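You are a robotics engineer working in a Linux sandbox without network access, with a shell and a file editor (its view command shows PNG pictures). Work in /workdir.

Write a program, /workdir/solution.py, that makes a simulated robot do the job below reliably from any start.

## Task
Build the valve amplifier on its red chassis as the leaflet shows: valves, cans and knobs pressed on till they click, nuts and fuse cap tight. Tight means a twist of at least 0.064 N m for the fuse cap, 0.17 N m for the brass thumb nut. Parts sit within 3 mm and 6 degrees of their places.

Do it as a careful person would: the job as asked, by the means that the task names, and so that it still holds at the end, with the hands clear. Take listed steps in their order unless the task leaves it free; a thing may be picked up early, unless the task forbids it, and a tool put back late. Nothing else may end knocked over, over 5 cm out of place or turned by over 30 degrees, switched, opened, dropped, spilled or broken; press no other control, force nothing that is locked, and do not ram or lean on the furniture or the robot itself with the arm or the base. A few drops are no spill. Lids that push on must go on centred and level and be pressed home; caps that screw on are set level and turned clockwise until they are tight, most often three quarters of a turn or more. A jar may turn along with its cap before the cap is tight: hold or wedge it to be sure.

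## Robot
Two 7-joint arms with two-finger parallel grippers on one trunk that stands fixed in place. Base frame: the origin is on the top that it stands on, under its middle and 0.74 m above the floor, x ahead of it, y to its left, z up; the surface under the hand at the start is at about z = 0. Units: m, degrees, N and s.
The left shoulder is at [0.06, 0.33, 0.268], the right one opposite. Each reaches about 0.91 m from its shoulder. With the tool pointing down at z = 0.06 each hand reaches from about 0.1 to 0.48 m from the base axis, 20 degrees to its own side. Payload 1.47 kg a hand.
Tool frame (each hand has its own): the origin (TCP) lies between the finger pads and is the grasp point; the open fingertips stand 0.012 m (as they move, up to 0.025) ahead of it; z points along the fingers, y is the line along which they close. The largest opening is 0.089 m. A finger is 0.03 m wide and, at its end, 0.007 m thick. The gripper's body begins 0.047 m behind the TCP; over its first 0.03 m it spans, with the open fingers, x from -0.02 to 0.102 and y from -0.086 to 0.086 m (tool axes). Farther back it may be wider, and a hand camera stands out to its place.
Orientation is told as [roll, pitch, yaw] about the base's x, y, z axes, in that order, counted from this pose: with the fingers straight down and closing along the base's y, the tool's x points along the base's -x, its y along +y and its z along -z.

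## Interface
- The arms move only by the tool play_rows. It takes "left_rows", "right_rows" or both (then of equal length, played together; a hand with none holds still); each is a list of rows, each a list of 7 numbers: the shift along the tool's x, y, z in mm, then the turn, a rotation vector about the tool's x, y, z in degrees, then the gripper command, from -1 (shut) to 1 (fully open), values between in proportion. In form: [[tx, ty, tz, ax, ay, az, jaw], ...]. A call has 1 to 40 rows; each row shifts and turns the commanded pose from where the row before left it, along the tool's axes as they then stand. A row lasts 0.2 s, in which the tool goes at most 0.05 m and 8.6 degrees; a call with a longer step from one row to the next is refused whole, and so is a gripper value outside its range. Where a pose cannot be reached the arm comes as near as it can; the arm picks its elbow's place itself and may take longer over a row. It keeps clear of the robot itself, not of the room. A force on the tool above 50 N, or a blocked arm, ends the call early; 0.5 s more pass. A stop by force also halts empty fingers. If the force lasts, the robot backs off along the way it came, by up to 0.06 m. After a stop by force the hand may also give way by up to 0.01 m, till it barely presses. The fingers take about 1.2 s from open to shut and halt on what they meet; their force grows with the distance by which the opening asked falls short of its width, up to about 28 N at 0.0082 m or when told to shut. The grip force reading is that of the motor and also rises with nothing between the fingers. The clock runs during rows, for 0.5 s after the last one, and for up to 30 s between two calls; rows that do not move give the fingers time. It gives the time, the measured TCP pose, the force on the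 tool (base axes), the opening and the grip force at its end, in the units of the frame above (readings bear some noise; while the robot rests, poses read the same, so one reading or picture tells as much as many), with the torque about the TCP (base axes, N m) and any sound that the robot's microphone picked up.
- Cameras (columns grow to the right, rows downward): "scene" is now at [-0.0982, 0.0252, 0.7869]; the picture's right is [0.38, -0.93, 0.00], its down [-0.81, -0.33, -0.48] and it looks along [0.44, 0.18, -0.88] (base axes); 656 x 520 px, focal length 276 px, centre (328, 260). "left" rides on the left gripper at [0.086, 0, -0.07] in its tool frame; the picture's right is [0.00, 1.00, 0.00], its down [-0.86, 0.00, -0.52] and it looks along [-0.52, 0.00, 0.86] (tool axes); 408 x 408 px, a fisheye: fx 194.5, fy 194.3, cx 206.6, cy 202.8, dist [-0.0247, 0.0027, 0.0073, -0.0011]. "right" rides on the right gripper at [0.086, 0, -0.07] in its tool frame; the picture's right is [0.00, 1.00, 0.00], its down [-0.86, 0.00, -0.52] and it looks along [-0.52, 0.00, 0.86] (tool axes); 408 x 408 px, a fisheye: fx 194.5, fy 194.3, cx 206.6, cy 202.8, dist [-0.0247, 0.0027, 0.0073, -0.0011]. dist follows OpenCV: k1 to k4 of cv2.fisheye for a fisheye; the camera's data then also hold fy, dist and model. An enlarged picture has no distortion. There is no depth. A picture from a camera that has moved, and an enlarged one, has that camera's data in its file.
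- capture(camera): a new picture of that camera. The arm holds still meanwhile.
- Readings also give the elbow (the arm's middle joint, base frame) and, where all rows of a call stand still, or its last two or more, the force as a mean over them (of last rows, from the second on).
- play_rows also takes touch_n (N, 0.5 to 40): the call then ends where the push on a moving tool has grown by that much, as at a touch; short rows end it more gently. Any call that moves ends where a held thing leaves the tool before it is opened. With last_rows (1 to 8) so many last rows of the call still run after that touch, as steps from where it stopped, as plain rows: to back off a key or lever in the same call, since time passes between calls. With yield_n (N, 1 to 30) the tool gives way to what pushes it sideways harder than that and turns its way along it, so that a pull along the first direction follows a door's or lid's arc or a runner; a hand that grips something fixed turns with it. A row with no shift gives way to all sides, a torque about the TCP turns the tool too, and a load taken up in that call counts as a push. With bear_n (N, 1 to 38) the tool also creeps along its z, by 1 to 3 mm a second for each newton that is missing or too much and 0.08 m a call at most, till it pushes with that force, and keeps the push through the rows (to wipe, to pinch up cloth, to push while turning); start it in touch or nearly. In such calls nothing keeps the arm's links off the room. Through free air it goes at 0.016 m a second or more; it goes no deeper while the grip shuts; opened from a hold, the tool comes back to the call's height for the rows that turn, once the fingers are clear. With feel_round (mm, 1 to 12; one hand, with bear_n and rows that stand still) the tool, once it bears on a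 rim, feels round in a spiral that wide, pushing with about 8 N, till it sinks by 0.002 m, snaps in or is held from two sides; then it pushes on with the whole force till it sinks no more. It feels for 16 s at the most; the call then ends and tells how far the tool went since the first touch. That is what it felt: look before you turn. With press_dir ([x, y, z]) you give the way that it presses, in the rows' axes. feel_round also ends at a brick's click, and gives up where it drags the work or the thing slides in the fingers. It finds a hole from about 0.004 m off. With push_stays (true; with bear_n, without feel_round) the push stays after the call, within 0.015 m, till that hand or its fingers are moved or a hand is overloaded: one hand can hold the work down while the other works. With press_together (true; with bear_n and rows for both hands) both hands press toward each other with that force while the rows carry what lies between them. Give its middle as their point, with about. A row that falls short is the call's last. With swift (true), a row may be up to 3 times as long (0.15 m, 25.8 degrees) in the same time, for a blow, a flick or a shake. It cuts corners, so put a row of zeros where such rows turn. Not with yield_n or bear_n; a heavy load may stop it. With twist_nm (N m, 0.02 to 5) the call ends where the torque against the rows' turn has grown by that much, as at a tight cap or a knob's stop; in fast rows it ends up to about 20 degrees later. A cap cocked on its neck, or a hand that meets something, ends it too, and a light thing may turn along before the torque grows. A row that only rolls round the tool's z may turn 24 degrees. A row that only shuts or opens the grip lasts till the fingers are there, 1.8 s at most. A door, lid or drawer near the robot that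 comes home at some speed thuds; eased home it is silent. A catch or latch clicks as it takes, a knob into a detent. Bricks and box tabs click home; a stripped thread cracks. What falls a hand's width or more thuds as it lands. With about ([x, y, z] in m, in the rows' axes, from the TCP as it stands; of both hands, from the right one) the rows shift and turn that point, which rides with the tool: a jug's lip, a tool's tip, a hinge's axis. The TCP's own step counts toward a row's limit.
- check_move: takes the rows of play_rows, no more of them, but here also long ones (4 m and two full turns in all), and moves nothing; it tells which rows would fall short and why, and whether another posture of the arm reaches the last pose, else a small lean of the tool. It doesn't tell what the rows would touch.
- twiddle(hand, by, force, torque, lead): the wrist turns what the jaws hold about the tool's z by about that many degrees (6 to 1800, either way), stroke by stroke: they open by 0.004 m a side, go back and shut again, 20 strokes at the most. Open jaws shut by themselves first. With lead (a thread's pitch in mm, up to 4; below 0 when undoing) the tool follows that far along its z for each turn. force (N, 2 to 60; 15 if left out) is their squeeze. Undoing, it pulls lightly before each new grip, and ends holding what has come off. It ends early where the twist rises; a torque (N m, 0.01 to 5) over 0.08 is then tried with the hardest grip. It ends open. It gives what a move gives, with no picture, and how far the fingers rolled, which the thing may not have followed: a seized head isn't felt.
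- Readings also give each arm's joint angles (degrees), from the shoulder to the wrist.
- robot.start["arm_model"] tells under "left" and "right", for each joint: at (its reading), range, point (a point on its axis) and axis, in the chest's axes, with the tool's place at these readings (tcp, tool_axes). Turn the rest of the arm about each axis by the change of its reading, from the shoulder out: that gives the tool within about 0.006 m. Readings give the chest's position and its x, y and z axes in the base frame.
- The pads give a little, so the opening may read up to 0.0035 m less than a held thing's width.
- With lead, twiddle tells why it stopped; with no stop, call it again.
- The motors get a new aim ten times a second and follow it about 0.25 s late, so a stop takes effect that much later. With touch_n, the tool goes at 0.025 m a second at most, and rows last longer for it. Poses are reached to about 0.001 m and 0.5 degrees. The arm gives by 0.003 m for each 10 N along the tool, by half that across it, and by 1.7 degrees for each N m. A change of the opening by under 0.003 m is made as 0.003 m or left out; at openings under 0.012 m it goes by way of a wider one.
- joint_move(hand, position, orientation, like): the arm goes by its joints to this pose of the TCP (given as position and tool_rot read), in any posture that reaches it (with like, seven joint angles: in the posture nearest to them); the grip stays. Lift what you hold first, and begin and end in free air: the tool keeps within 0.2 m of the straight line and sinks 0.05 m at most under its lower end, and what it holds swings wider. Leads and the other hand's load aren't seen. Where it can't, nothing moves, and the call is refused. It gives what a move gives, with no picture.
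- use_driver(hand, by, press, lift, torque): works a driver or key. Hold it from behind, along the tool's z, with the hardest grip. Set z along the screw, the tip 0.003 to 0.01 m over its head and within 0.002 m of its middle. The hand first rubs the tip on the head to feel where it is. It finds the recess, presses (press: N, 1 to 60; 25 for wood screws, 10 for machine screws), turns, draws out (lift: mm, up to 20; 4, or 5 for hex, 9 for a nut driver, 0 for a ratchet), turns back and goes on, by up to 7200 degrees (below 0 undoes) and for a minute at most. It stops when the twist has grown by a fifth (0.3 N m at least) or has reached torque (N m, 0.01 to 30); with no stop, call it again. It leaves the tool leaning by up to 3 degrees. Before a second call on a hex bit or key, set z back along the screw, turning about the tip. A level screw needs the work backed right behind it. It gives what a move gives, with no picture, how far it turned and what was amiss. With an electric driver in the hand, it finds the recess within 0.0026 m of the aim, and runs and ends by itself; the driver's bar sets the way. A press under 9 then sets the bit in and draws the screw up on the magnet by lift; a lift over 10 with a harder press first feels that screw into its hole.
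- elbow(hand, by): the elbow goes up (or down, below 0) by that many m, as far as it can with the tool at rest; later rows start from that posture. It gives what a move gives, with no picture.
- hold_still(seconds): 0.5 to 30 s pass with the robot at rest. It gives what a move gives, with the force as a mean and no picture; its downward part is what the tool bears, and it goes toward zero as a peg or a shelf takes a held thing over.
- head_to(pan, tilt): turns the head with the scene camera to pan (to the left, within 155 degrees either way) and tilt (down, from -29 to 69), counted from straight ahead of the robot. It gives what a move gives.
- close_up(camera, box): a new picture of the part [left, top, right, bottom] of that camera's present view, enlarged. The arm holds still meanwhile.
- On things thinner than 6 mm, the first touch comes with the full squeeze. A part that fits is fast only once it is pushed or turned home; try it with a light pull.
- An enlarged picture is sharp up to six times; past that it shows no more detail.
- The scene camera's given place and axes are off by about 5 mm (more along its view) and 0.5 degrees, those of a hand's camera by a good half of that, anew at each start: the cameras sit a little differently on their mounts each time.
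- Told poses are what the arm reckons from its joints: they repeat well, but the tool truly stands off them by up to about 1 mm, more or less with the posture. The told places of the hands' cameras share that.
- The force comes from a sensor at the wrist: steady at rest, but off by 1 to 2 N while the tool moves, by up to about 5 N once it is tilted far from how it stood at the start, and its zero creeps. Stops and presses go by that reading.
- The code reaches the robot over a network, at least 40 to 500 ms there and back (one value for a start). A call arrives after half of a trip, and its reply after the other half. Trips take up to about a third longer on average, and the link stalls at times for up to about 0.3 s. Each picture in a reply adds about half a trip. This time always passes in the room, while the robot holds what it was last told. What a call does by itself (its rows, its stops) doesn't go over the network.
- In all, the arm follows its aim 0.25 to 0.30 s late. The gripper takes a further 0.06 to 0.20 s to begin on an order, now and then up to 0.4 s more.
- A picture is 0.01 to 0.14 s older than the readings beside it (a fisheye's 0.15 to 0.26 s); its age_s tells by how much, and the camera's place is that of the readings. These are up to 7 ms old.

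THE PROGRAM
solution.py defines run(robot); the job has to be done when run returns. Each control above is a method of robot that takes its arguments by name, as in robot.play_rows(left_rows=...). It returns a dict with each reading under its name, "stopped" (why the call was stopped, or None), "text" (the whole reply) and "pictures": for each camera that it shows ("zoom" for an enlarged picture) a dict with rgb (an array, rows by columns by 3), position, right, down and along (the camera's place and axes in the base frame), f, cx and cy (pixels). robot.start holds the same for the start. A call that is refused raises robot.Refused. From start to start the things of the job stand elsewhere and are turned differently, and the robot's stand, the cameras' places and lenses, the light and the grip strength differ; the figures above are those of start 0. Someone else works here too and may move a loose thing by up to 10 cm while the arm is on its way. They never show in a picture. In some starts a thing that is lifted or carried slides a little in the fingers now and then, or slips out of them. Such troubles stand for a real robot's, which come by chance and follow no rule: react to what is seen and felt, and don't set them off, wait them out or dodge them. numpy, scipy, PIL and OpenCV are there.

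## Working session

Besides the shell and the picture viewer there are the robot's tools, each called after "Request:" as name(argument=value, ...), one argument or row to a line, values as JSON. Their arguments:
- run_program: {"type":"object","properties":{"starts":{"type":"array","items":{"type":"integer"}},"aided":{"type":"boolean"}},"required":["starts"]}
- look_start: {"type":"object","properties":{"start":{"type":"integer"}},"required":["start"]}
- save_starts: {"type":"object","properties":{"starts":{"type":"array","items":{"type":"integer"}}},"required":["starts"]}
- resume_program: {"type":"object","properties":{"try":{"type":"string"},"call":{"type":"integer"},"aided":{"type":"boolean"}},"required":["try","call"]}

Start 0 reads:
time: 0.0
left_position: [0.3788, 0.4916, 0.3482]
left_tool_rot: [0.0, 0.0, 0.0]
left_ft_force: [0.0, 0.0, 0.0]
left_wrist_torque: [0.0, 0.0, 0.0]
left_grip_width: 0.0887
left_grip_force: 0.1
left_joint angles: [-40.4, -23.8, 10.6, 119.9, 4.3, 83.5, 148.8]
left_elbow: [0.012, 0.277, 0.5571]
right_position: [0.4548, 0.086, 0.2854]
right_tool_rot: [0.0, 0.0, -0.1]
right_ft_force: [0.0, 0.0, 0.0]
right_wrist_torque: [0.0, 0.0, 0.0]
right_grip_width: 0.0887
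right_grip_force: 0.1
right_joint angles: [43.4, 19.3, 3.8, 82.6, -1.2, 78.1, -132.6]
right_elbow: [0.164, -0.227, 0.527]
chest position: [-0.0001, -0.0001, 0.2679]
chest axes: [[1.0, -0.0002, 0.0], [0.0002, 1.0, 0.0], [0.0, 0.0, 1.0]]
head pan, tilt: [22.2, 61.4]
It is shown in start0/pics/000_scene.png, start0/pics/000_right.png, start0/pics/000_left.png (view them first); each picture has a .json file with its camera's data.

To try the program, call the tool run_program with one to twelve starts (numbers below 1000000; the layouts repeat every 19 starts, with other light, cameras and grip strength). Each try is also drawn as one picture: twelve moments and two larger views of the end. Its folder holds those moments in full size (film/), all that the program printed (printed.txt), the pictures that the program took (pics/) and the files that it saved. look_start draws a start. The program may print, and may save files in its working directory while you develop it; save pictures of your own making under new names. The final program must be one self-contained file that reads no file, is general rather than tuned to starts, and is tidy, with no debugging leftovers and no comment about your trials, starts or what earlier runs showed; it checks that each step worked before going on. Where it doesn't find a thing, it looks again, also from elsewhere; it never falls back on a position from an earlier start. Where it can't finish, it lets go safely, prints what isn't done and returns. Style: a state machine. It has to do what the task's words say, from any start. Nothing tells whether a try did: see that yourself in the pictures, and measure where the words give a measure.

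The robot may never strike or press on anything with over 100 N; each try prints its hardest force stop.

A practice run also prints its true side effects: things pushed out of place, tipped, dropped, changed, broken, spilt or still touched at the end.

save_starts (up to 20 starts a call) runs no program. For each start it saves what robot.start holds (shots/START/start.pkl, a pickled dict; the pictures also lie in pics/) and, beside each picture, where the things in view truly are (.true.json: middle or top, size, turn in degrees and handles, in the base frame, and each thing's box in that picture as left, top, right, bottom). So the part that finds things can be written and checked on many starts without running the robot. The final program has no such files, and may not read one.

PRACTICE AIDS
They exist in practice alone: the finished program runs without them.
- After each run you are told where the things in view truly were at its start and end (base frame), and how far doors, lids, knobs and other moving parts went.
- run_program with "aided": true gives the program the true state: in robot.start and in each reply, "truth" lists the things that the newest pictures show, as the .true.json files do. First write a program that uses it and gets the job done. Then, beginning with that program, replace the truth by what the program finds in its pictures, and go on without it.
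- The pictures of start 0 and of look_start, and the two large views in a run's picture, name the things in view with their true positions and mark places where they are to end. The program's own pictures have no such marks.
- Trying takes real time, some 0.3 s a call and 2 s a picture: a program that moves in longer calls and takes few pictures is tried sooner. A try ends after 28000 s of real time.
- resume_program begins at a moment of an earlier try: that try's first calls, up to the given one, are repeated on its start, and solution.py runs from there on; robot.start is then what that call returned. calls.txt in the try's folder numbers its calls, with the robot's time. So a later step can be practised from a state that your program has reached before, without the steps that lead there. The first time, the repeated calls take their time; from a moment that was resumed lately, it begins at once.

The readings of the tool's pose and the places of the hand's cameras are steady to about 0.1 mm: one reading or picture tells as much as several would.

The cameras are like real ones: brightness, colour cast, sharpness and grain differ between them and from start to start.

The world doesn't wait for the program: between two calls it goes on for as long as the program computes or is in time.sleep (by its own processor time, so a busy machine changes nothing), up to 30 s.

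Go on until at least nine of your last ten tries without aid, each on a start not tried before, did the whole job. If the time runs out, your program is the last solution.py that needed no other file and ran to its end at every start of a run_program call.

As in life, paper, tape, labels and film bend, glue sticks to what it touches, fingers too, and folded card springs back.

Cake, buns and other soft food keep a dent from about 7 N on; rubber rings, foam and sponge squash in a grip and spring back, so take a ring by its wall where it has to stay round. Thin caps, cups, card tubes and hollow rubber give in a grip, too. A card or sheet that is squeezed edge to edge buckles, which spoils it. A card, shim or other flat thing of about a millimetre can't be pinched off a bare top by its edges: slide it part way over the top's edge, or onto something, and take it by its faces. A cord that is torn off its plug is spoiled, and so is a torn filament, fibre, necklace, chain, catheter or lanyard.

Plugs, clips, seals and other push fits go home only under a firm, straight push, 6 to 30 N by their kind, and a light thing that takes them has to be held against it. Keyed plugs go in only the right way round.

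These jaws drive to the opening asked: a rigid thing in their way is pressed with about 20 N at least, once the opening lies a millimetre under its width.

```bash
cd /workdir; ls -laR . | head -100; nproc; free -g; python3 -c "import cv2, numpy, scipy; print(cv2.__version__, numpy.__version__, scipy.__version__)"
```

```text
.:
total 16
drwxr-xr-x  4 agent agent 4096 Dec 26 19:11 .
drwxr-xr-x 22 root  root  4096 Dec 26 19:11 ..
drwxr-xr-x  2 agent agent 4096 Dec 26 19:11 pics
drwxr-xr-x  3 agent agent 4096 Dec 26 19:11 start0

./pics:
total 8
drwxr-xr-x 2 agent agent 4096 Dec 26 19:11 .
drwxr-xr-x 4 agent agent 4096 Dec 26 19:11 ..

./start0:
total 12
drwxr-xr-x 3 agent agent 4096 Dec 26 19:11 .
drwxr-xr-x 4 agent agent 4096 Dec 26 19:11 ..
drwxr-xr-x 2 agent agent 4096 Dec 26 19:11 pics

./start0/pics:
total 1012
drwxr-xr-x 2 agent agent   4096 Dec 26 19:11 .
drwxr-xr-x 3 agent agent   4096 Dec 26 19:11 ..
-rw-r--r-- 1 agent agent    270 Jan  1  1970 000_left.json
-rw-r--r-- 1 agent agent 243713 Jan  1  1970 000_left.png
-rw-r--r-- 1 agent agent    271 Jan  1  1970 000_right.json
-rw-r--r-- 1 agent agent 230577 Jan  1  1970 000_right.png
-rw-r--r-- 1 agent agent    196 Jan  1  1970 000_scene.json
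-rw-r--r-- 1 agent agent 533523 Jan  1  1970 000_scene.png
2
               total        used        free      shared  buff/cache   available
Mem:               3           0           3           0           0           3
Swap:              0           0           0
4.12.0 2.3.5 1.16.1
```

View /workdir/start0/pics/000_scene.png

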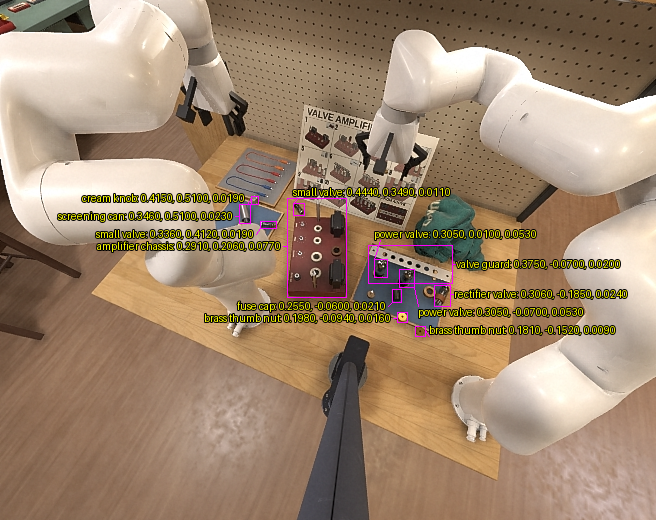

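View /workdir/start0/pics/000_right.png

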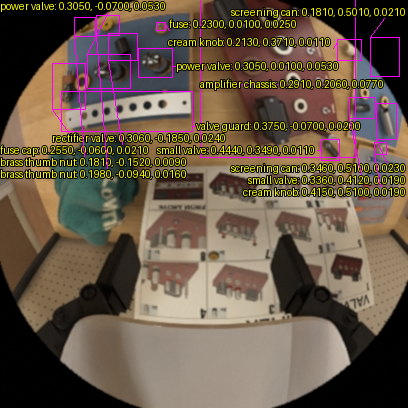

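View /workdir/start0/pics/000_left.png

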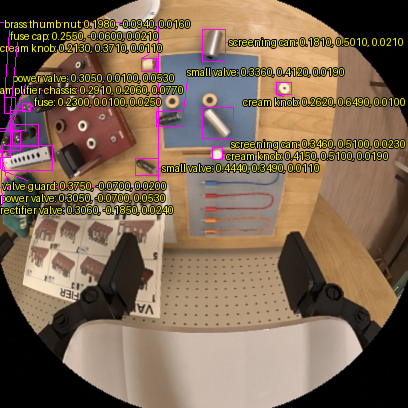

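Request:
save_starts(
  starts=[0,1,2,3,4,5,6,7,8,9,10,11,12,13,14,15,16,17,18],
)

```text
shots/0: start.pkl, pics/000_scene.true.json, pics/000_right.true.json, pics/000_left.true.json
shots/1: start.pkl, pics/000_scene.true.json, pics/000_right.true.json, pics/000_left.true.json
shots/2: start.pkl, pics/000_scene.true.json, pics/000_right.true.json, pics/000_left.true.json
shots/3: start.pkl, pics/000_scene.true.json, pics/000_right.true.json, pics/000_left.true.json
shots/4: start.pkl, pics/000_scene.true.json, pics/000_right.true.json, pics/000_left.true.json
shots/5: start.pkl, pics/000_scene.true.json, pics/000_right.true.json, pics/000_left.true.json
shots/6: start.pkl, pics/000_scene.true.json, pics/000_right.true.json, pics/000_left.true.json
shots/7: start.pkl, pics/000_scene.true.json, pics/000_right.true.json, pics/000_left.true.json
shots/8: start.pkl, pics/000_scene.true.json, pics/000_right.true.json, pics/000_left.true.json
shots/9: start.pkl, pics/000_scene.true.json, pics/000_right.true.json, pics/000_left.true.json
shots/10: start.pkl, pics/000_scene.true.json, pics/000_right.true.json, pics/000_left.true.json
shots/11: start.pkl, pics/000_scene.true.json, pics/000_right.true.json, pics/000_left.true.json
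shots/12: start.pkl, pics/000_scene.true.json, pics/000_right.true.json, pics/000_left.true.json
shots/13: start.pkl, pics/000_scene.true.json, pics/000_right.true.json, pics/000_left.true.json
shots/14: start.pkl, pics/000_scene.true.json, pics/000_right.true.json, pics/000_left.true.json
shots/15: start.pkl, pics/000_scene.true.json, pics/000_right.true.json, pics/000_left.true.json
shots/16: start.pkl, pics/000_scene.true.json, pics/000_right.true.json, pics/000_left.true.json
shots/17: start.pkl, pics/000_scene.true.json, pics/000_right.true.json, pics/000_left.true.json
shots/18: start.pkl, pics/000_scene.true.json, pics/000_right.true.json, pics/000_left.true.json
```

```bash
cd /workdir; cat start0/pics/*.json; ls shots/0 shots/0/pics; cat shots/0/pics/*scene*.true.json
```

```text
{"position": [0.2924, 0.4919, 0.4189], "right": [-0.0, 1.0, 0.0002], "down": [0.8551, -0.0001, 0.5184], "along": [0.5184, 0.0002, -0.8551], "f": 194.5, "cx": 206.6, "cy": 202.8, "fy": 194.3, "dist": [-0.0247, 0.0027, 0.0073, -0.0011], "model": "fisheye", "age_s": 0.237}{"position": [0.3682, 0.087, 0.355], "right": [0.0013, 1.0, 0.0004], "down": [0.8554, -0.0013, 0.5178], "along": [0.5178, -0.0003, -0.8554], "f": 194.5, "cx": 206.6, "cy": 202.8, "fy": 194.3, "dist": [-0.0247, 0.0027, 0.0073, -0.0011], "model": "fisheye", "age_s": 0.243}{"position": [-0.0982, 0.0252, 0.7869], "right": [0.377, -0.9262, 0.0], "down": [-0.8132, -0.331, -0.4787], "along": [0.4434, 0.1805, -0.878], "f": 275.5, "cx": 328.0, "cy": 260.0, "age_s": 0.033}shots/0:
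pics
start.pkl

shots/0/pics:
000_left.json
000_left.png
000_left.true.json
000_right.json
000_right.png
000_right.true.json
000_scene.json
000_scene.png
000_scene.true.json
{"time_s": 0.0, "things": [{"name": "amplifier chassis", "centre": [0.291, 0.206, 0.077], "size": [0.27, 0.17, 0.153], "yaw": -159.0, "tilt": 0, "foot_top_z": [0.0, 0.153], "box": [287, 198, 346, 297]}, {"name": "fuse", "centre": [0.23, 0.01, 0.025], "size": [0.006, 0.006, 0.032], "yaw": -90.0, "tilt": 0, "foot_top_z": [0.009, 0.041]}, {"name": "valve guard", "centre": [0.375, -0.07, 0.02], "size": [0.26, 0.038, 0.006], "yaw": -90.0, "tilt": 0, "foot_top_z": [0.017, 0.023], "box": [368, 245, 452, 283]}, {"name": "small valve", "centre": [0.444, 0.349, 0.011], "size": [0.021, 0.021, 0.056], "yaw": 147.0, "tilt": 90, "foot_top_z": [-0.003, 0.024], "box": [293, 203, 304, 215]}, {"name": "screening can", "centre": [0.346, 0.51, 0.023], "size": [0.029, 0.028, 0.063], "yaw": 131.0, "tilt": 90, "foot_top_z": [0.009, 0.037], "box": [239, 204, 250, 223]}, {"name": "power valve", "centre": [0.305, 0.01, 0.053], "size": [0.032, 0.032, 0.083], "yaw": -90.0, "tilt": 0, "foot_top_z": [0.011, 0.094], "box": [374, 259, 387, 277]}, {"name": "small valve", "centre": [0.336, 0.412, 0.019], "size": [0.021, 0.021, 0.056], "yaw": -166.0, "tilt": 90, "foot_top_z": [0.007, 0.032], "box": [260, 221, 276, 228]}, {"name": "screening can", "centre": [0.181, 0.501, 0.021], "size": [0.029, 0.028, 0.063], "yaw": 79.0, "tilt": 77, "foot_top_z": [0.0, 0.043]}, {"name": "power valve", "centre": [0.305, -0.07, 0.053], "size": [0.032, 0.032, 0.083], "yaw": -90.0, "tilt": 0, "foot_top_z": [0.011, 0.094], "box": [399, 269, 414, 287]}, {"name": "rectifier valve", "centre": [0.306, -0.185, 0.024], "size": [0.03, 0.03, 0.071], "yaw": -13.0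, "tilt": 92, "foot_top_z": [0.008, 0.039], "box": [434, 285, 450, 306]}, {"name": "cream knob", "centre": [0.262, 0.649, 0.01], "size": [0.023, 0.023, 0.019], "yaw": -92.0, "tilt": 180, "foot_top_z": [0.0, 0.019]}, {"name": "cream knob", "centre": [0.213, 0.371, 0.011], "size": [0.023, 0.023, 0.019], "yaw": 170.0, "tilt": 86, "foot_top_z": [-0.004, 0.027]}, {"name": "cream knob", "centre": [0.415, 0.51, 0.019], "size": [0.023, 0.023, 0.019], "yaw": 90.0, "tilt": 0, "foot_top_z": [0.009, 0.028], "box": [251, 196, 258, 204]}, {"name": "fuse cap", "centre": [0.255, -0.06, 0.021], "size": [0.023, 0.023, 0.032], "yaw": 71.0, "tilt": 90, "foot_top_z": [0.009, 0.032], "box": [392, 289, 401, 302]}, {"name": "brass thumb nut", "centre": [0.181, -0.152, 0.009], "size": [0.024, 0.024, 0.014], "yaw": -4.0, "tilt": 21, "foot_top_z": [-0.002, 0.021], "box": [415, 326, 425, 336]}, {"name": "brass thumb nut", "centre": [0.198, -0.094, 0.016], "size": [0.024, 0.024, 0.014], "yaw": 178.0, "tilt": 0, "foot_top_z": [0.009, 0.023], "box": [397, 312, 407, 322]}]}
```

```bash
cd /workdir; cat > solution.py <<'EOF'
import numpy as np
def run(robot):
    s = robot.start
    print(s.keys())
    print(s['text'])
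    for k in s:
        if k not in ('pictures','text'): print(k, s[k])
    print([m for m in dir(robot) if not m.startswith('_')])
    r = robot.close_up(camera='scene', box=[285,95,445,235])
    print(r['text'])
    print({k:(v if k!='rgb' else v.shape) for k,v in r['pictures']['zoom'].items()})
    robot.close_up(camera='right', box=[130,160,370,330])
    robot.close_up(camera='scene', box=[265,190,375,305])
    robot.close_up(camera='scene', box=[350,235,460,345])
    robot.close_up(camera='left', box=[140,20,300,170])
    robot.close_up(camera='left', box=[30,40,160,180])
EOF
python3 - <<'EOF'
import json,glob
for s in range(19):
    th={}
    for c in ['scene','left','right']:
        for t in json.load(open(f'shots/{s}/pics/000_{c}.true.json'))['things']:
            th[(t['name'],tuple(t['centre']))]=t
    print('start',s,len(th))
    if s<4:
      for k,t in sorted(th.items()):
        print('   ',t['name'],t['centre'],t['yaw'],t['tilt'])
EOF
```

```text
start 0 16
    amplifier chassis [0.291, 0.206, 0.077] -159.0 0
    brass thumb nut [0.181, -0.152, 0.009] -4.0 21
    brass thumb nut [0.198, -0.094, 0.016] 178.0 0
    cream knob [0.213, 0.371, 0.011] 170.0 86
    cream knob [0.262, 0.649, 0.01] -92.0 180
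    cream knob [0.415, 0.51, 0.019] 90.0 0
    fuse [0.23, 0.01, 0.025] -90.0 0
    fuse cap [0.255, -0.06, 0.021] 71.0 90
    power valve [0.305, -0.07, 0.053] -90.0 0
    power valve [0.305, 0.01, 0.053] -90.0 0
    rectifier valve [0.306, -0.185, 0.024] -13.0 92
    screening can [0.181, 0.501, 0.021] 79.0 77
    screening can [0.346, 0.51, 0.023] 131.0 90
    small valve [0.336, 0.412, 0.019] -166.0 90
    small valve [0.444, 0.349, 0.011] 147.0 90
    valve guard [0.375, -0.07, 0.02] -90.0 0
start 1 16
    amplifier chassis [0.285, 0.213, 0.077] -90.0 0
    brass thumb nut [0.196, -0.172, 0.016] -21.0 0
    brass thumb nut [0.206, -0.113, 0.016] 166.0 0
    cream knob [0.319, 0.545, 0.019] -111.0 0
    cream knob [0.381, 0.403, 0.019] -112.0 0
    cream knob [0.399, 0.542, 0.019] -44.0 0
    fuse [0.23, -0.003, 0.025] -89.0 0
    fuse cap [0.231, -0.058, 0.025] -89.0 0
    power valve [0.305, -0.002, 0.053] -89.0 0
    power valve [0.316, -0.052, 0.024] -103.0 91
    rectifier valve [0.249, -0.186, 0.024] -58.0 92
    screening can [0.271, 0.399, 0.023] -6.0 90
    screening can [0.301, 0.609, 0.021] -31.0 77
    small valve [0.202, 0.594, 0.019] -161.0 90
    small valve [0.261, 0.489, 0.019] -59.0 90
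    valve guard [0.376, -0.081, 0.02] -89.0 0
start 2 16
    amplifier chassis [0.297, 0.196, 0.077] -3.0 0
    brass thumb nut [0.255, -0.085, 0.016] -102.0 0
    brass thumb nut [0.321, -0.108, 0.016] -124.0 0
    cream knob [0.242, 0.517, 0.019] -41.0 0
    cream knob [0.343, 0.436, 0.019] 69.0 0
    cream knob [0.367, 0.554, 0.019] 64.0 0
    fuse [0.23, 0.01, 0.025] -90.0 0
    fuse cap [0.2, -0.162, 0.021] -110.0 90
    power valve [0.179, -0.063, 0.021] -147.0 104
    power valve [0.284, -0.181, 0.024] -63.0 91
    rectifier valve [0.32, -0.024, 0.024] -138.0 92
    screening can [0.31, 0.537, 0.023] 128.0 90
    screening can [0.358, 0.486, 0.023] 160.0 90
    small valve [0.244, 0.458, 0.02] -94.0 90
    small valve [0.285, 0.585, 0.02] 80.0 90
    valve guard [0.375, -0.07, 0.02] -90.0 0
start 3 16
    amplifier chassis [0.275, 0.225, 0.077] -90.0 0
    brass thumb nut [0.181, -0.118, 0.009] -114.0 21
    brass thumb nut [0.273, -0.117, 0.016] 144.0 0
    cream knob [0.249, 0.557, 0.019] 139.0 0
    cream knob [0.27, 0.5, 0.019] -177.0 0
    cream knob [0.272, 0.43, 0.019] 144.0 0
    fuse [0.23, 0.01, 0.025] -90.0 0
    fuse cap [0.21, -0.185, 0.021] -84.0 90
    power valve [0.26, -0.216, 0.021] -109.0 103
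    power valve [0.305, 0.01, 0.053] -90.0 0
    rectifier valve [0.314, -0.212, 0.02] -111.0 108
    screening can [0.385, 0.357, 0.014] 38.0 90
    screening can [0.419, 0.437, 0.023] -12.0 90
    small valve [0.328, 0.406, 0.02] -43.0 90
    small valve [0.352, 0.529, 0.02] 172.0 90
    valve guard [0.375, -0.07, 0.02] -90.0 0
start 4 16
start 5 16
start 6 16
start 7 16
start 8 16
start 9 16
start 10 16
start 11 16
start 12 16
start 13 16
start 14 16
start 15 16
start 16 16
start 17 16
start 18 16
```

Request:
run_program(
  starts=[0],
  aided=true,
)

```text
start 0: the program ran to its end; ended at 0 s after 6 calls; force stops 0; side effects: none; picture: runs/002_start0/film.png
truly, at the start (base frame, m): amplifier chassis middle [0.291, 0.206, 0.077], turned -159.0 degrees; fuse middle [0.23, 0.01, 0.025], turned -90.0 degrees; valve guard middle [0.375, -0.07, 0.02], turned -90.0 degrees; small valve middle [0.444, 0.349, 0.011], turned 147.0 degrees; screening can middle [0.346, 0.51, 0.023], turned 131.0 degrees; power valve middle [0.305, 0.01, 0.053], turned -90.0 degrees; small valve middle [0.336, 0.412, 0.019], turned -166.0 degrees; screening can middle [0.181, 0.501, 0.021], turned 79.0 degrees; power valve middle [0.305, -0.07, 0.053], turned -90.0 degrees; rectifier valve middle [0.306, -0.185, 0.024], turned -13.0 degrees; cream knob middle [0.262, 0.649, 0.01], turned -92.0 degrees; cream knob middle [0.213, 0.371, 0.011], turned 170.0 degrees; cream knob middle [0.415, 0.51, 0.019], turned 90.0 degrees; fuse cap middle [0.255, -0.06, 0.021], turned 71.0 degrees; brass thumb nut middle [0.181, -0.152, 0.009], turned -4.0 degrees; brass thumb nut middle [0.198, -0.094, 0.016], turned 178.0 degrees
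truly, at the end (base frame, m): amplifier chassis middle [0.291, 0.206, 0.077], turned -159.0 degrees; fuse middle [0.23, 0.01, 0.025], turned -90.0 degrees; valve guard middle [0.375, -0.07, 0.02], turned -90.0 degrees; small valve middle [0.444, 0.349, 0.011], turned 147.0 degrees; screening can middle [0.346, 0.51, 0.023], turned 131.0 degrees; power valve middle [0.305, 0.01, 0.053], turned -90.0 degrees; small valve middle [0.336, 0.412, 0.019], turned -166.0 degrees; screening can middle [0.181, 0.501, 0.021], turned 79.0 degrees; power valve middle [0.305, -0.07, 0.053], turned -90.0 degrees; rectifier valve middle [0.306, -0.185, 0.024], turned -13.0 degrees; cream knob middle [0.262, 0.649, 0.01], turned -92.0 degrees; cream knob middle [0.213, 0.371, 0.011], turned 170.0 degrees; cream knob middle [0.415, 0.51, 0.019], turned 90.0 degrees; fuse cap middle [0.255, -0.06, 0.021], turned 71.0 degrees; brass thumb nut middle [0.181, -0.152, 0.009], turned -4.0 degrees; brass thumb nut middle [0.198, -0.094, 0.016], turned 178.0 degrees
.213, 0.371, 0.011], 'size': [0.023, 0.023, 0.019], 'yaw': 170.0, 'tilt': 86, 'foot_top_z': [-0.004, 0.027]}, {'name': 'cream knob', 'centre': [0.415, 0.51, 0.019], 'size': [0.023, 0.023, 0.019], 'yaw': 90.0, 'tilt': 0, 'foot_top_z': [0.009, 0.028]}, {'name': 'fuse cap', 'centre': [0.255, -0.06, 0.021], 'size': [0.023, 0.023, 0.032], 'yaw': 71.0, 'tilt': 90, 'foot_top_z': [0.009, 0.032]}, {'name': 'brass thumb nut', 'centre': [0.181, -0.152, 0.009], 'size': [0.024, 0.024, 0.014], 'yaw': -4.0, 'tilt': 21, 'foot_top_z': [-0.002, 0.021]}, {'name': 'brass thumb nut', 'centre': [0.198, -0.094, 0.016], 'size': [0.024, 0.024, 0.014], 'yaw': 178.0, 'tilt': 0, 'foot_top_z': [0.009, 0.023]}]
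arm_model {'left': {'at': [-40.36, -23.8, 10.56, 119.93, 4.27, 83.51, 148.81], 'range': [[-175.0, 175.0], [-116.0, 118.0], [-175.0, 175.0], [-3.0, 181.0], [-175.0, 175.0], [-95.0, 178.0], [-175.0, 175.0]], 'point': [[0.06, 0.33, 0.0], [0.06, 0.33, 0.0], [-0.0301, 0.2534, 0.2681], [0.0121, 0.2767, 0.2889], [0.3138, 0.4523, 0.3272], [0.3138, 0.4523, 0.3272], [0.3788, 0.4917, 0.2302]], 'axis': [[0.0, 0.0, -1.0], [-0.6476, 0.762, 0.0], [0.3076, 0.2614, -0.9149], [-0.5088, 0.8577, 0.074], [-0.8503, -0.5142, 0.1126], [-0.5174, 0.8557, 0.0], [-0.0003, -0.0002, 1.0]], 'slides': [False, False, False, False, False, False, False], 'tcp': [0.3789, 0.4917, 0.0804], 'tool_axes': [[-1.0, 0.0005, -0.0003], [0.0005, 1.0, 0.0002], [0.0003, 0.0002, -1.0]]}, 'right': {'at': [43.44, 19.34, 3.8, 82.62, -1.24, 78.08, -132.62], 'range': [[-175.0, 175.0], [-116.0, 118.0], [-175.0, 175.0], [-3.0, 181.0], [-175.0, 175.0], [-95.0, 178.0], [-175.0, 175.0]], 'point': [[0.06, -0.33, 0.0], [0.06, -0.33, 0.0], [0.1305, -0.2633, 0.2765], [0.164, -0.2268, 0.2592], [0.4034, 0.03, 0.2642], [0.4034, 0.03, 0.2642], [0.4549, 0.0859, 0.1672]], 'axis': [[0.0, 0.0, 1.0], [-0.6876, 0.7261, 0.0], [0.2405, 0.2277, 0.9436], [-0.7315, 0.6815, 0.022], [0.6637, 0.719, -0.2065], [-0.7347, 0.6784, 0.0008], [-0.0006, 0.0006, -1.0]], 'slides': [False, False, False, False, False, False, False], 'tcp': [0.4548, 0.086, 0.0174], 'tool_axes': [[-1.0, 0.0018, 0.0006], [0.0018, 1.0, 0.0006], [-0.0006, 0.0006, -1.0]]}}
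['Refused', 'start']
3.71 times; it has an f, cx and cy of its own
{'position': array([-0.0982,  0.0251,  0.7869]), 'right': array([ 0.3771, -0.9262,  0.    ]), 'down': array([-0.8131, -0.3311, -0.4787]), 'along': array([ 0.4434,  0.1805, -0.878 ]), 'f': 1023.4, 'cx': 190.6, 'cy': 612.9, 'age_s': 0.05, 'rgb': (520, 656, 3)}
```

```bash
cd /workdir; ls -R runs/002_start0; head -c 2500 runs/002_start0/printed.txt; cat runs/002_start0/calls.txt
```

```text
runs/002_start0:
calls.txt
film
film.png
pics
printed.txt
solution.py

runs/002_start0/film:
00_0s.png
01_0s.png
02_0s.png
03_0s.png
04_0s.png
05_0s.png
06_0s.png
07_0s.png
08_0s.png
09_0s.png
10_0s.png
11_0s.png

runs/002_start0/pics:
000_left.json
000_left.png
000_right.json
000_right.png
000_scene.json
000_scene.png
001_zoom.json
001_zoom.png
002_zoom.json
002_zoom.png
003_zoom.json
003_zoom.png
004_zoom.json
004_zoom.png
005_zoom.json
005_zoom.png
006_zoom.json
006_zoom.png
dict_keys(['stopped', 'text', 'time', 'left_position', 'left_tool_rot', 'left_ft_force', 'left_wrist_torque', 'left_grip_width', 'left_grip_force', 'left_joint angles', 'left_elbow', 'right_position', 'right_tool_rot', 'right_ft_force', 'right_wrist_torque', 'right_grip_width', 'right_grip_force', 'right_joint angles', 'right_elbow', 'chest position', 'chest axes', 'head pan, tilt', 'truth', 'pictures', 'arm_model'])
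time: 0.0
left_position: [0.3788, 0.4916, 0.3482]
left_tool_rot: [0.0, 0.0, 0.0]
left_ft_force: [0.0, 0.0, 0.0]
left_wrist_torque: [0.0, 0.0, 0.0]
left_grip_width: 0.0887
left_grip_force: 0.1
left_joint angles: [-40.4, -23.8, 10.6, 119.9, 4.3, 83.5, 148.8]
left_elbow: [0.012, 0.277, 0.5571]
right_position: [0.4548, 0.086, 0.2854]
right_tool_rot: [0.0, 0.0, -0.1]
right_ft_force: [0.0, 0.0, 0.0]
right_wrist_torque: [0.0, 0.0, 0.0]
right_grip_width: 0.0887
right_grip_force: 0.1
right_joint angles: [43.4, 19.3, 3.8, 82.6, -1.2, 78.1, -132.6]
right_elbow: [0.164, -0.227, 0.527]
chest position: [-0.0001, -0.0001, 0.2679]
chest axes: [[1.0, -0.0002, 0.0], [0.0002, 1.0, 0.0], [0.0, 0.0, 1.0]]
head pan, tilt: [22.2, 61.4]
stopped None
time 0.0
left_position [0.3788, 0.4916, 0.3482]
left_tool_rot [0.0, 0.0, 0.0]
left_ft_force [0.0, 0.0, 0.0]
left_wrist_torque [0.0, 0.0, 0.0]
left_grip_width 0.0887
left_grip_force 0.1
left_joint angles [-40.4, -23.8, 10.6, 119.9, 4.3, 83.5, 148.8]
left_elbow [0.012, 0.277, 0.5571]
right_position [0.4548, 0.086, 0.2854]
right_tool_rot [0.0, 0.0, -0.1]
right_ft_force [0.0, 0.0, 0.0]
right_wrist_torque [0.0, 0.0, 0.0]
right_grip_width 0.0887
right_grip_force 0.1
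right_joint angles [43.4, 19.3, 3.8, 82.6, -1.2, 78.1, -132.6]
right_elbow [0.164, -0.227, 0.527]
chest position [-0.0001, -0.0001, 0.2679]
chest axes [[1.0, -0.0002, 0.0], [0.0002, 1.0, 0.0], [0.0, 0.0, 1.0]]
head pan, tilt [22.2, 61.4]
truth [{'name': 'amplifier chassis', 'centre': [0.291, 0.206, 0.077], 'size': [0.27, 0.17, 0.153], 'yaw': -159.0, 'tilt': 0, 'foot_top_z': [0.0, 0.153]}, {'name': 'fuse', 'centre': [0.23, 0.01, 0.025], 'size': [0.006, 0.006, 0.032], 'yaw': -90.0, 'tilt': 0, 'foot_top_z': [0.009, 0.041]}, {'name': 'valve guard', 'centre': [0.375, -0.07, 0.02], 'size': [0.26, 0.038, 0.006], 'yaw': -90.0, 'tilt': 0, 'foot_top_z': [0.017, 0.023]}, {'name': 'small valve', 'centre': [0.444, 0.349, 0.011], 'size': [0.021, 0.021, 0.056], 'yaw': 147.0, 'tilt': 90, 'foot_top_z': [-0.003, 0.024]}, {'name': 'screening can', 'centre': [0.346, 0.51, 0.023], 'size1 0.1 s close_up
2 0.1 s close_up
3 0.2 s close_up
4 0.3 s close_up
5 0.3 s close_up
6 0.4 s close_up
```

View /workdir/runs/002_start0/pics/001_zoom.png

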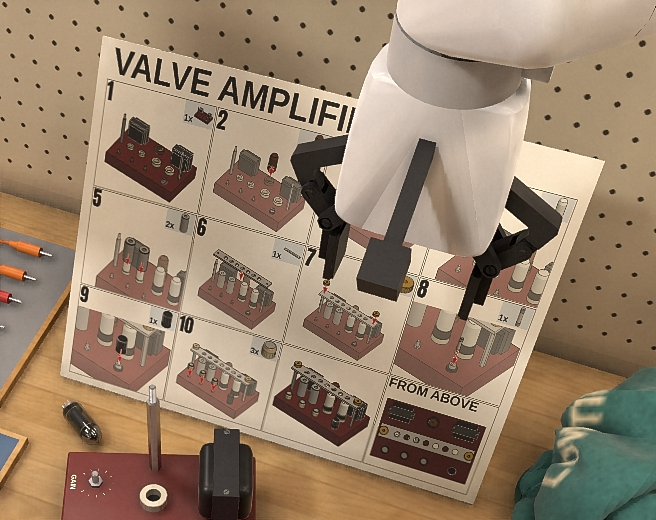

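View /workdir/runs/002_start0/pics/003_zoom.png

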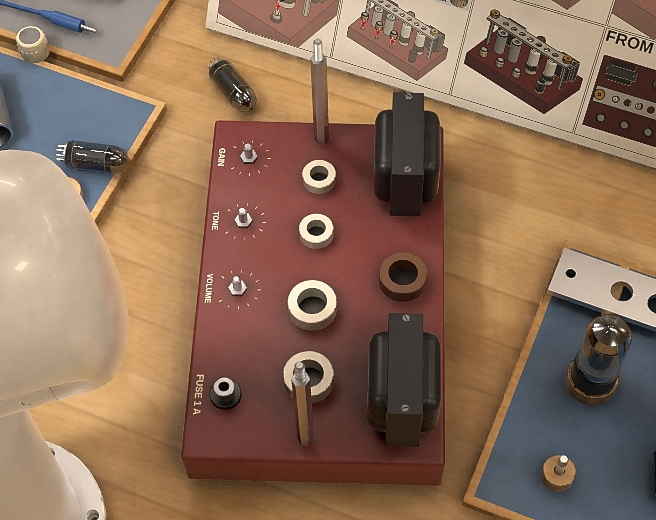

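View /workdir/runs/002_start0/pics/004_zoom.png

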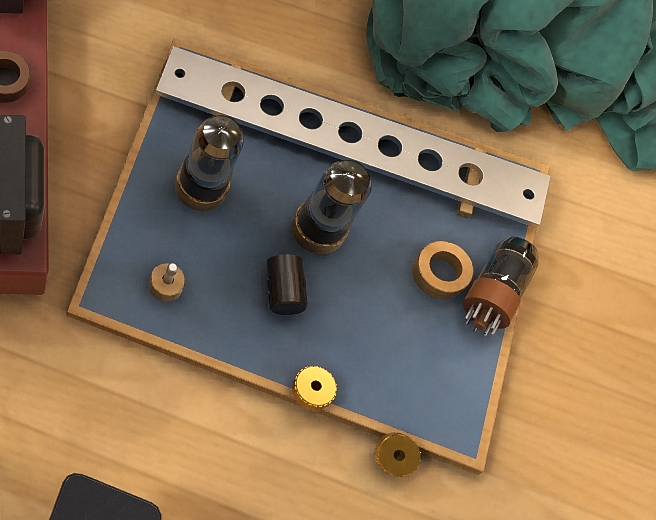

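View /workdir/runs/002_start0/pics/005_zoom.png

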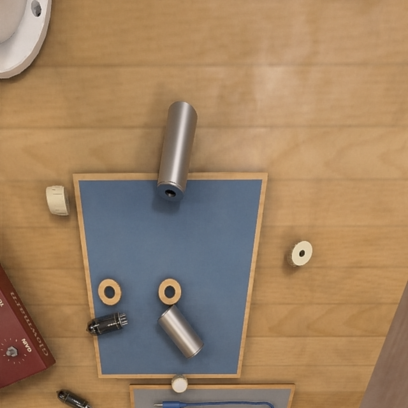

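View /workdir/runs/002_start0/film.png

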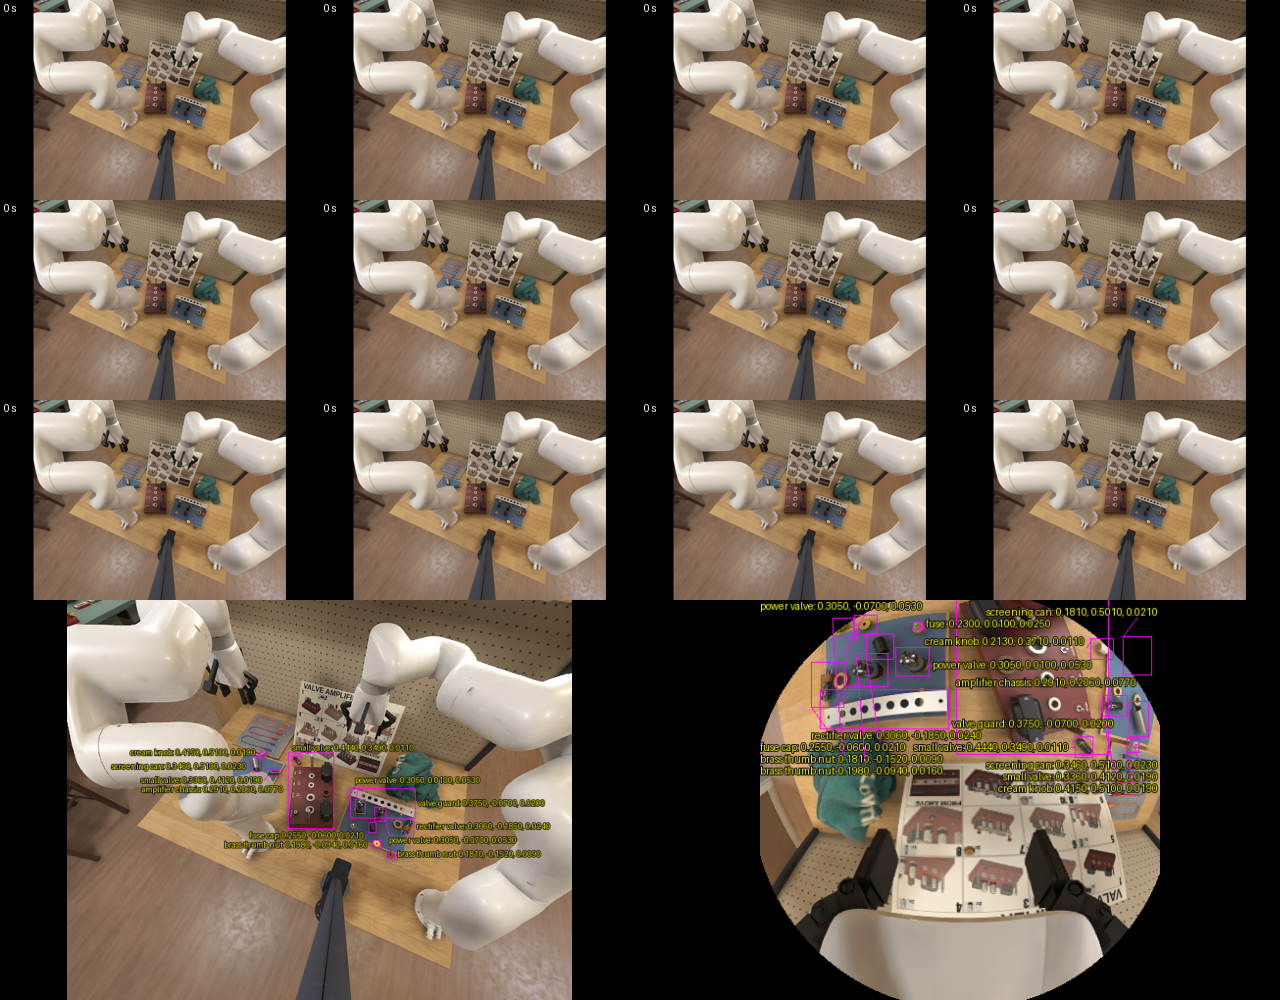

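```bash
cd /workdir; cat > solution.py <<'EOF'
import numpy as np
def run(robot):
    r = robot.play_rows(right_rows=[[20,-40,-5,0,0,0,1]]*8)
    print(r['text'], r['pictures'].keys())
    r=robot.head_to(pan=15, tilt=45)
    print(r['text'], r['pictures'].keys())
    r=robot.capture(camera='scene')
    c=r['pictures']['scene']
    def px(p):
        d=np.array(p)-c['position']
        return c['cx']+c['f']*d@c['right']/(d@c['along']), c['cy']+c['f']*d@c['down']/(d@c['along'])
    u,v=px([0.53,0.17,0.13])
    print(u,v)
    robot.close_up(camera='scene', box=[u-85,v-68,u+85,v+68])
    # hand camera for sharper look
    r=robot.joint_move(hand='right', position=[0.38,0.12,0.28], orientation=[0,-35,0])
    print(r['text'])
    r=robot.capture(camera='right')
    for b in ([110,110,300,300],):
        robot.close_up(camera='right', box=b)
EOF
```

```text
(no output)
```

Request:
run_program(
  starts=[0],
)

```text
start 0: the program ran to its end; ended at 7 s after 7 calls; force stops 0; side effects: none; picture: runs/003_start0/film.png
truly, at the start (base frame, m): amplifier chassis middle [0.291, 0.206, 0.077], turned -159.0 degrees; fuse middle [0.23, 0.01, 0.025], turned -90.0 degrees; valve guard middle [0.375, -0.07, 0.02], turned -90.0 degrees; small valve middle [0.444, 0.349, 0.011], turned 147.0 degrees; screening can middle [0.346, 0.51, 0.023], turned 131.0 degrees; power valve middle [0.305, 0.01, 0.053], turned -90.0 degrees; small valve middle [0.336, 0.412, 0.019], turned -166.0 degrees; screening can middle [0.181, 0.501, 0.021], turned 79.0 degrees; power valve middle [0.305, -0.07, 0.053], turned -90.0 degrees; rectifier valve middle [0.306, -0.185, 0.024], turned -13.0 degrees; cream knob middle [0.262, 0.649, 0.01], turned -92.0 degrees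; cream knob middle [0.213, 0.371, 0.011], turned 170.0 degrees; cream knob middle [0.415, 0.51, 0.019], turned 90.0 degrees; fuse cap middle [0.255, -0.06, 0.021], turned 71.0 degrees; brass thumb nut middle [0.181, -0.152, 0.009], turned -4.0 degrees; brass thumb nut middle [0.198, -0.094, 0.016], turned 178.0 degrees
truly, at the end (base frame, m): amplifier chassis middle [0.291, 0.206, 0.077], turned -159.0 degrees; fuse middle [0.23, 0.01, 0.025], turned -90.0 degrees; valve guard middle [0.375, -0.07, 0.02], turned -90.0 degrees; small valve middle [0.444, 0.349, 0.011], turned 147.0 degrees; screening can middle [0.346, 0.51, 0.023], turned 131.0 degrees; power valve middle [0.305, 0.01, 0.053], turned -90.0 degrees; small valve middle [0.336, 0.412, 0.019], turned -166.0 degrees; screening can middle [0.181, 0.501, 0.021], turned 79.0 degrees; power valve middle [0.305, -0.07, 0.053], turned -90.0 degrees; rectifier valve middle [0.306, -0.185, 0.024], turned -13.0 degrees; cream knob middle [0.262, 0.649, 0.01], turned -92.0 degrees; cream knob middle [0.213, 0.371, 0.011], turned 170.0 degrees; cream knob middle [0.415, 0.51, 0.019], turned 90.0 degrees; fuse cap middle [0.255, -0.06, 0.021], turned 71.0 degrees; brass thumb nut middle [0.181, -0.152, 0.009], turned -4.0 degrees; brass thumb nut middle [0.198, -0.094, 0.016], turned 178.0 degrees
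time: 3.0
left_position: [0.3787, 0.4917, 0.3482]
left_tool_rot: [0.0, 0.0, 0.0]
left_ft_force: [-0.1, -0.2, 0.1]
left_wrist_torque: [0.03, -0.01, 0.0]
left_grip_width: 0.0887
left_grip_force: 0.0
left_joint angles: [-40.4, -23.8, 10.6, 119.9, 4.3, 83.5, 148.8]
left_elbow: [0.012, 0.277, 0.5571]
right_position: [0.2946, -0.2332, 0.3259]
right_tool_rot: [0.0, 0.0, -0.1]
right_ft_force: [0.2, 0.2, -0.2]
right_wrist_torque: [-0.02, 0.03, 0.0]
right_grip_width: 0.0887
right_grip_force: 0.0
right_joint angles: [33.3, -45.0, -7.0, 137.5, -4.9, 87.3, -151.4]
right_elbow: [-0.0791, -0.429, 0.5121]
right joints allow a turn about the tool's z of: [300.0, -120.0]
chest position: [-0.0001, -0.0001, 0.2679]
chest axes: [[1.0, 0.0, 0.0], [0.0, 1.0, 0.0], [0.0, 0.0, 1.0]]
head pan, tilt: [22.2, 61.4] dict_keys([])
time: 4.3
left_position: [0.3787, 0.4917, 0.3482]
left_tool_rot: [0.0, 0.0, 0.0]
left_ft_force: [0.0, -0.1, 0.0]
left_wrist_torque: [0.02, 0.0, 0.0]
left_grip_width: 0.0887
left_grip_force: 0.1
left_joint angles: [-40.4, -23.8, 10.6, 119.9, 4.3, 83.5, 148.8]
left_elbow: [0.012, 0.277, 0.5571]
right_position: [0.2946, -0.2332, 0.3258]
right_tool_rot: [0.0, 0.0, -0.1]
right_ft_force: [0.1, 0.2, -0.3]
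right_wrist_torque: [-0.03, 0.02, 0.0]
right_grip_width: 0.0887
right_grip_force: 0.0
right_joint angles: [33.3, -45.0, -7.0, 137.6, -4.9, 87.3, -151.4]
right_elbow: [-0.0791, -0.429, 0.5121]
chest position: [-0.0001, -0.0001, 0.2679]
chest axes: [[1.0, 0.0, 0.0], [0.0, 1.0, 0.0], [0.0, 0.0, 1.0]]
head pan, tilt: [15.0, 44.9] dict_keys([])
332.13401808388096 271.32645204523124
time: 7.1
left_position: [0.3788, 0.4916, 0.3482]
left_tool_rot: [0.0, 0.0, 0.0]
left_ft_force: [0.0, 0.1, 0.0]
left_wrist_torque: [-0.01, 0.0, 0.0]
left_grip_width: 0.0887
left_grip_force: 0.0
left_joint angles: [-40.3, -23.8, 10.6, 119.9, 4.3, 83.5, 148.8]
left_elbow: [0.012, 0.277, 0.5571]
right_position: [0.3798, 0.1196, 0.279]
right_tool_rot: [-0.3, -35.2, 0.2]
right_ft_force: [-0.1, -0.1, -0.5]
right_wrist_torque: [0.02, -0.05, 0.0]
right_grip_width: 0.0887
right_grip_force: 0.1
right_joint angles: [67.0, 3.6, -1.8, 112.2, -39.5, 55.2, -94.3]
right_elbow: [0.089, -0.2661, 0.557]
chest position: [-0.0001, -0.0001, 0.2679]
chest axes: [[1.0, 0.0, 0.0], [0.0, 1.0, 0.0], [0.0, 0.0, 1.0]]
head pan, tilt: [15.0, 44.9]
```

```bash
cd /workdir; ls runs/003_start0/pics/*.png; python3 -c "
from PIL import Image
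im=Image.open('runs/003_start0/pics/002_zoom.png'); print(im.size)
im.resize((im.width*2,im.height*2),Image.LANCZOS).save('pics/leaf.png')"
```

```text
runs/003_start0/pics/000_left.png
runs/003_start0/pics/000_right.png
runs/003_start0/pics/000_scene.png
runs/003_start0/pics/003_scene.png
runs/003_start0/pics/004_zoom.png
runs/003_start0/pics/006_right.png
runs/003_start0/pics/007_zoom.pngTraceback (most recent call last):
  File "<string>", line 3, in <module>
    im=Image.open('runs/003_start0/pics/002_zoom.png'); print(im.size)
    fp = builtins.open(filename, "rb")
FileNotFoundError: [Errno 2] No such file or directory: 'runs/003_start0/pics/002_zoom.png'
```

View /workdir/pics/leaf.png

```text
The path /workdir/pics/leaf.png does not exist. Please provide a valid path.
```

```bash
cd /workdir; python3 -c "
from PIL import Image
im=Image.open('runs/003_start0/pics/004_zoom.png'); print(im.size)
im.resize((im.width*2,im.height*2),Image.LANCZOS).save('pics/leaf.png')"
```

```text
(656, 520)
```

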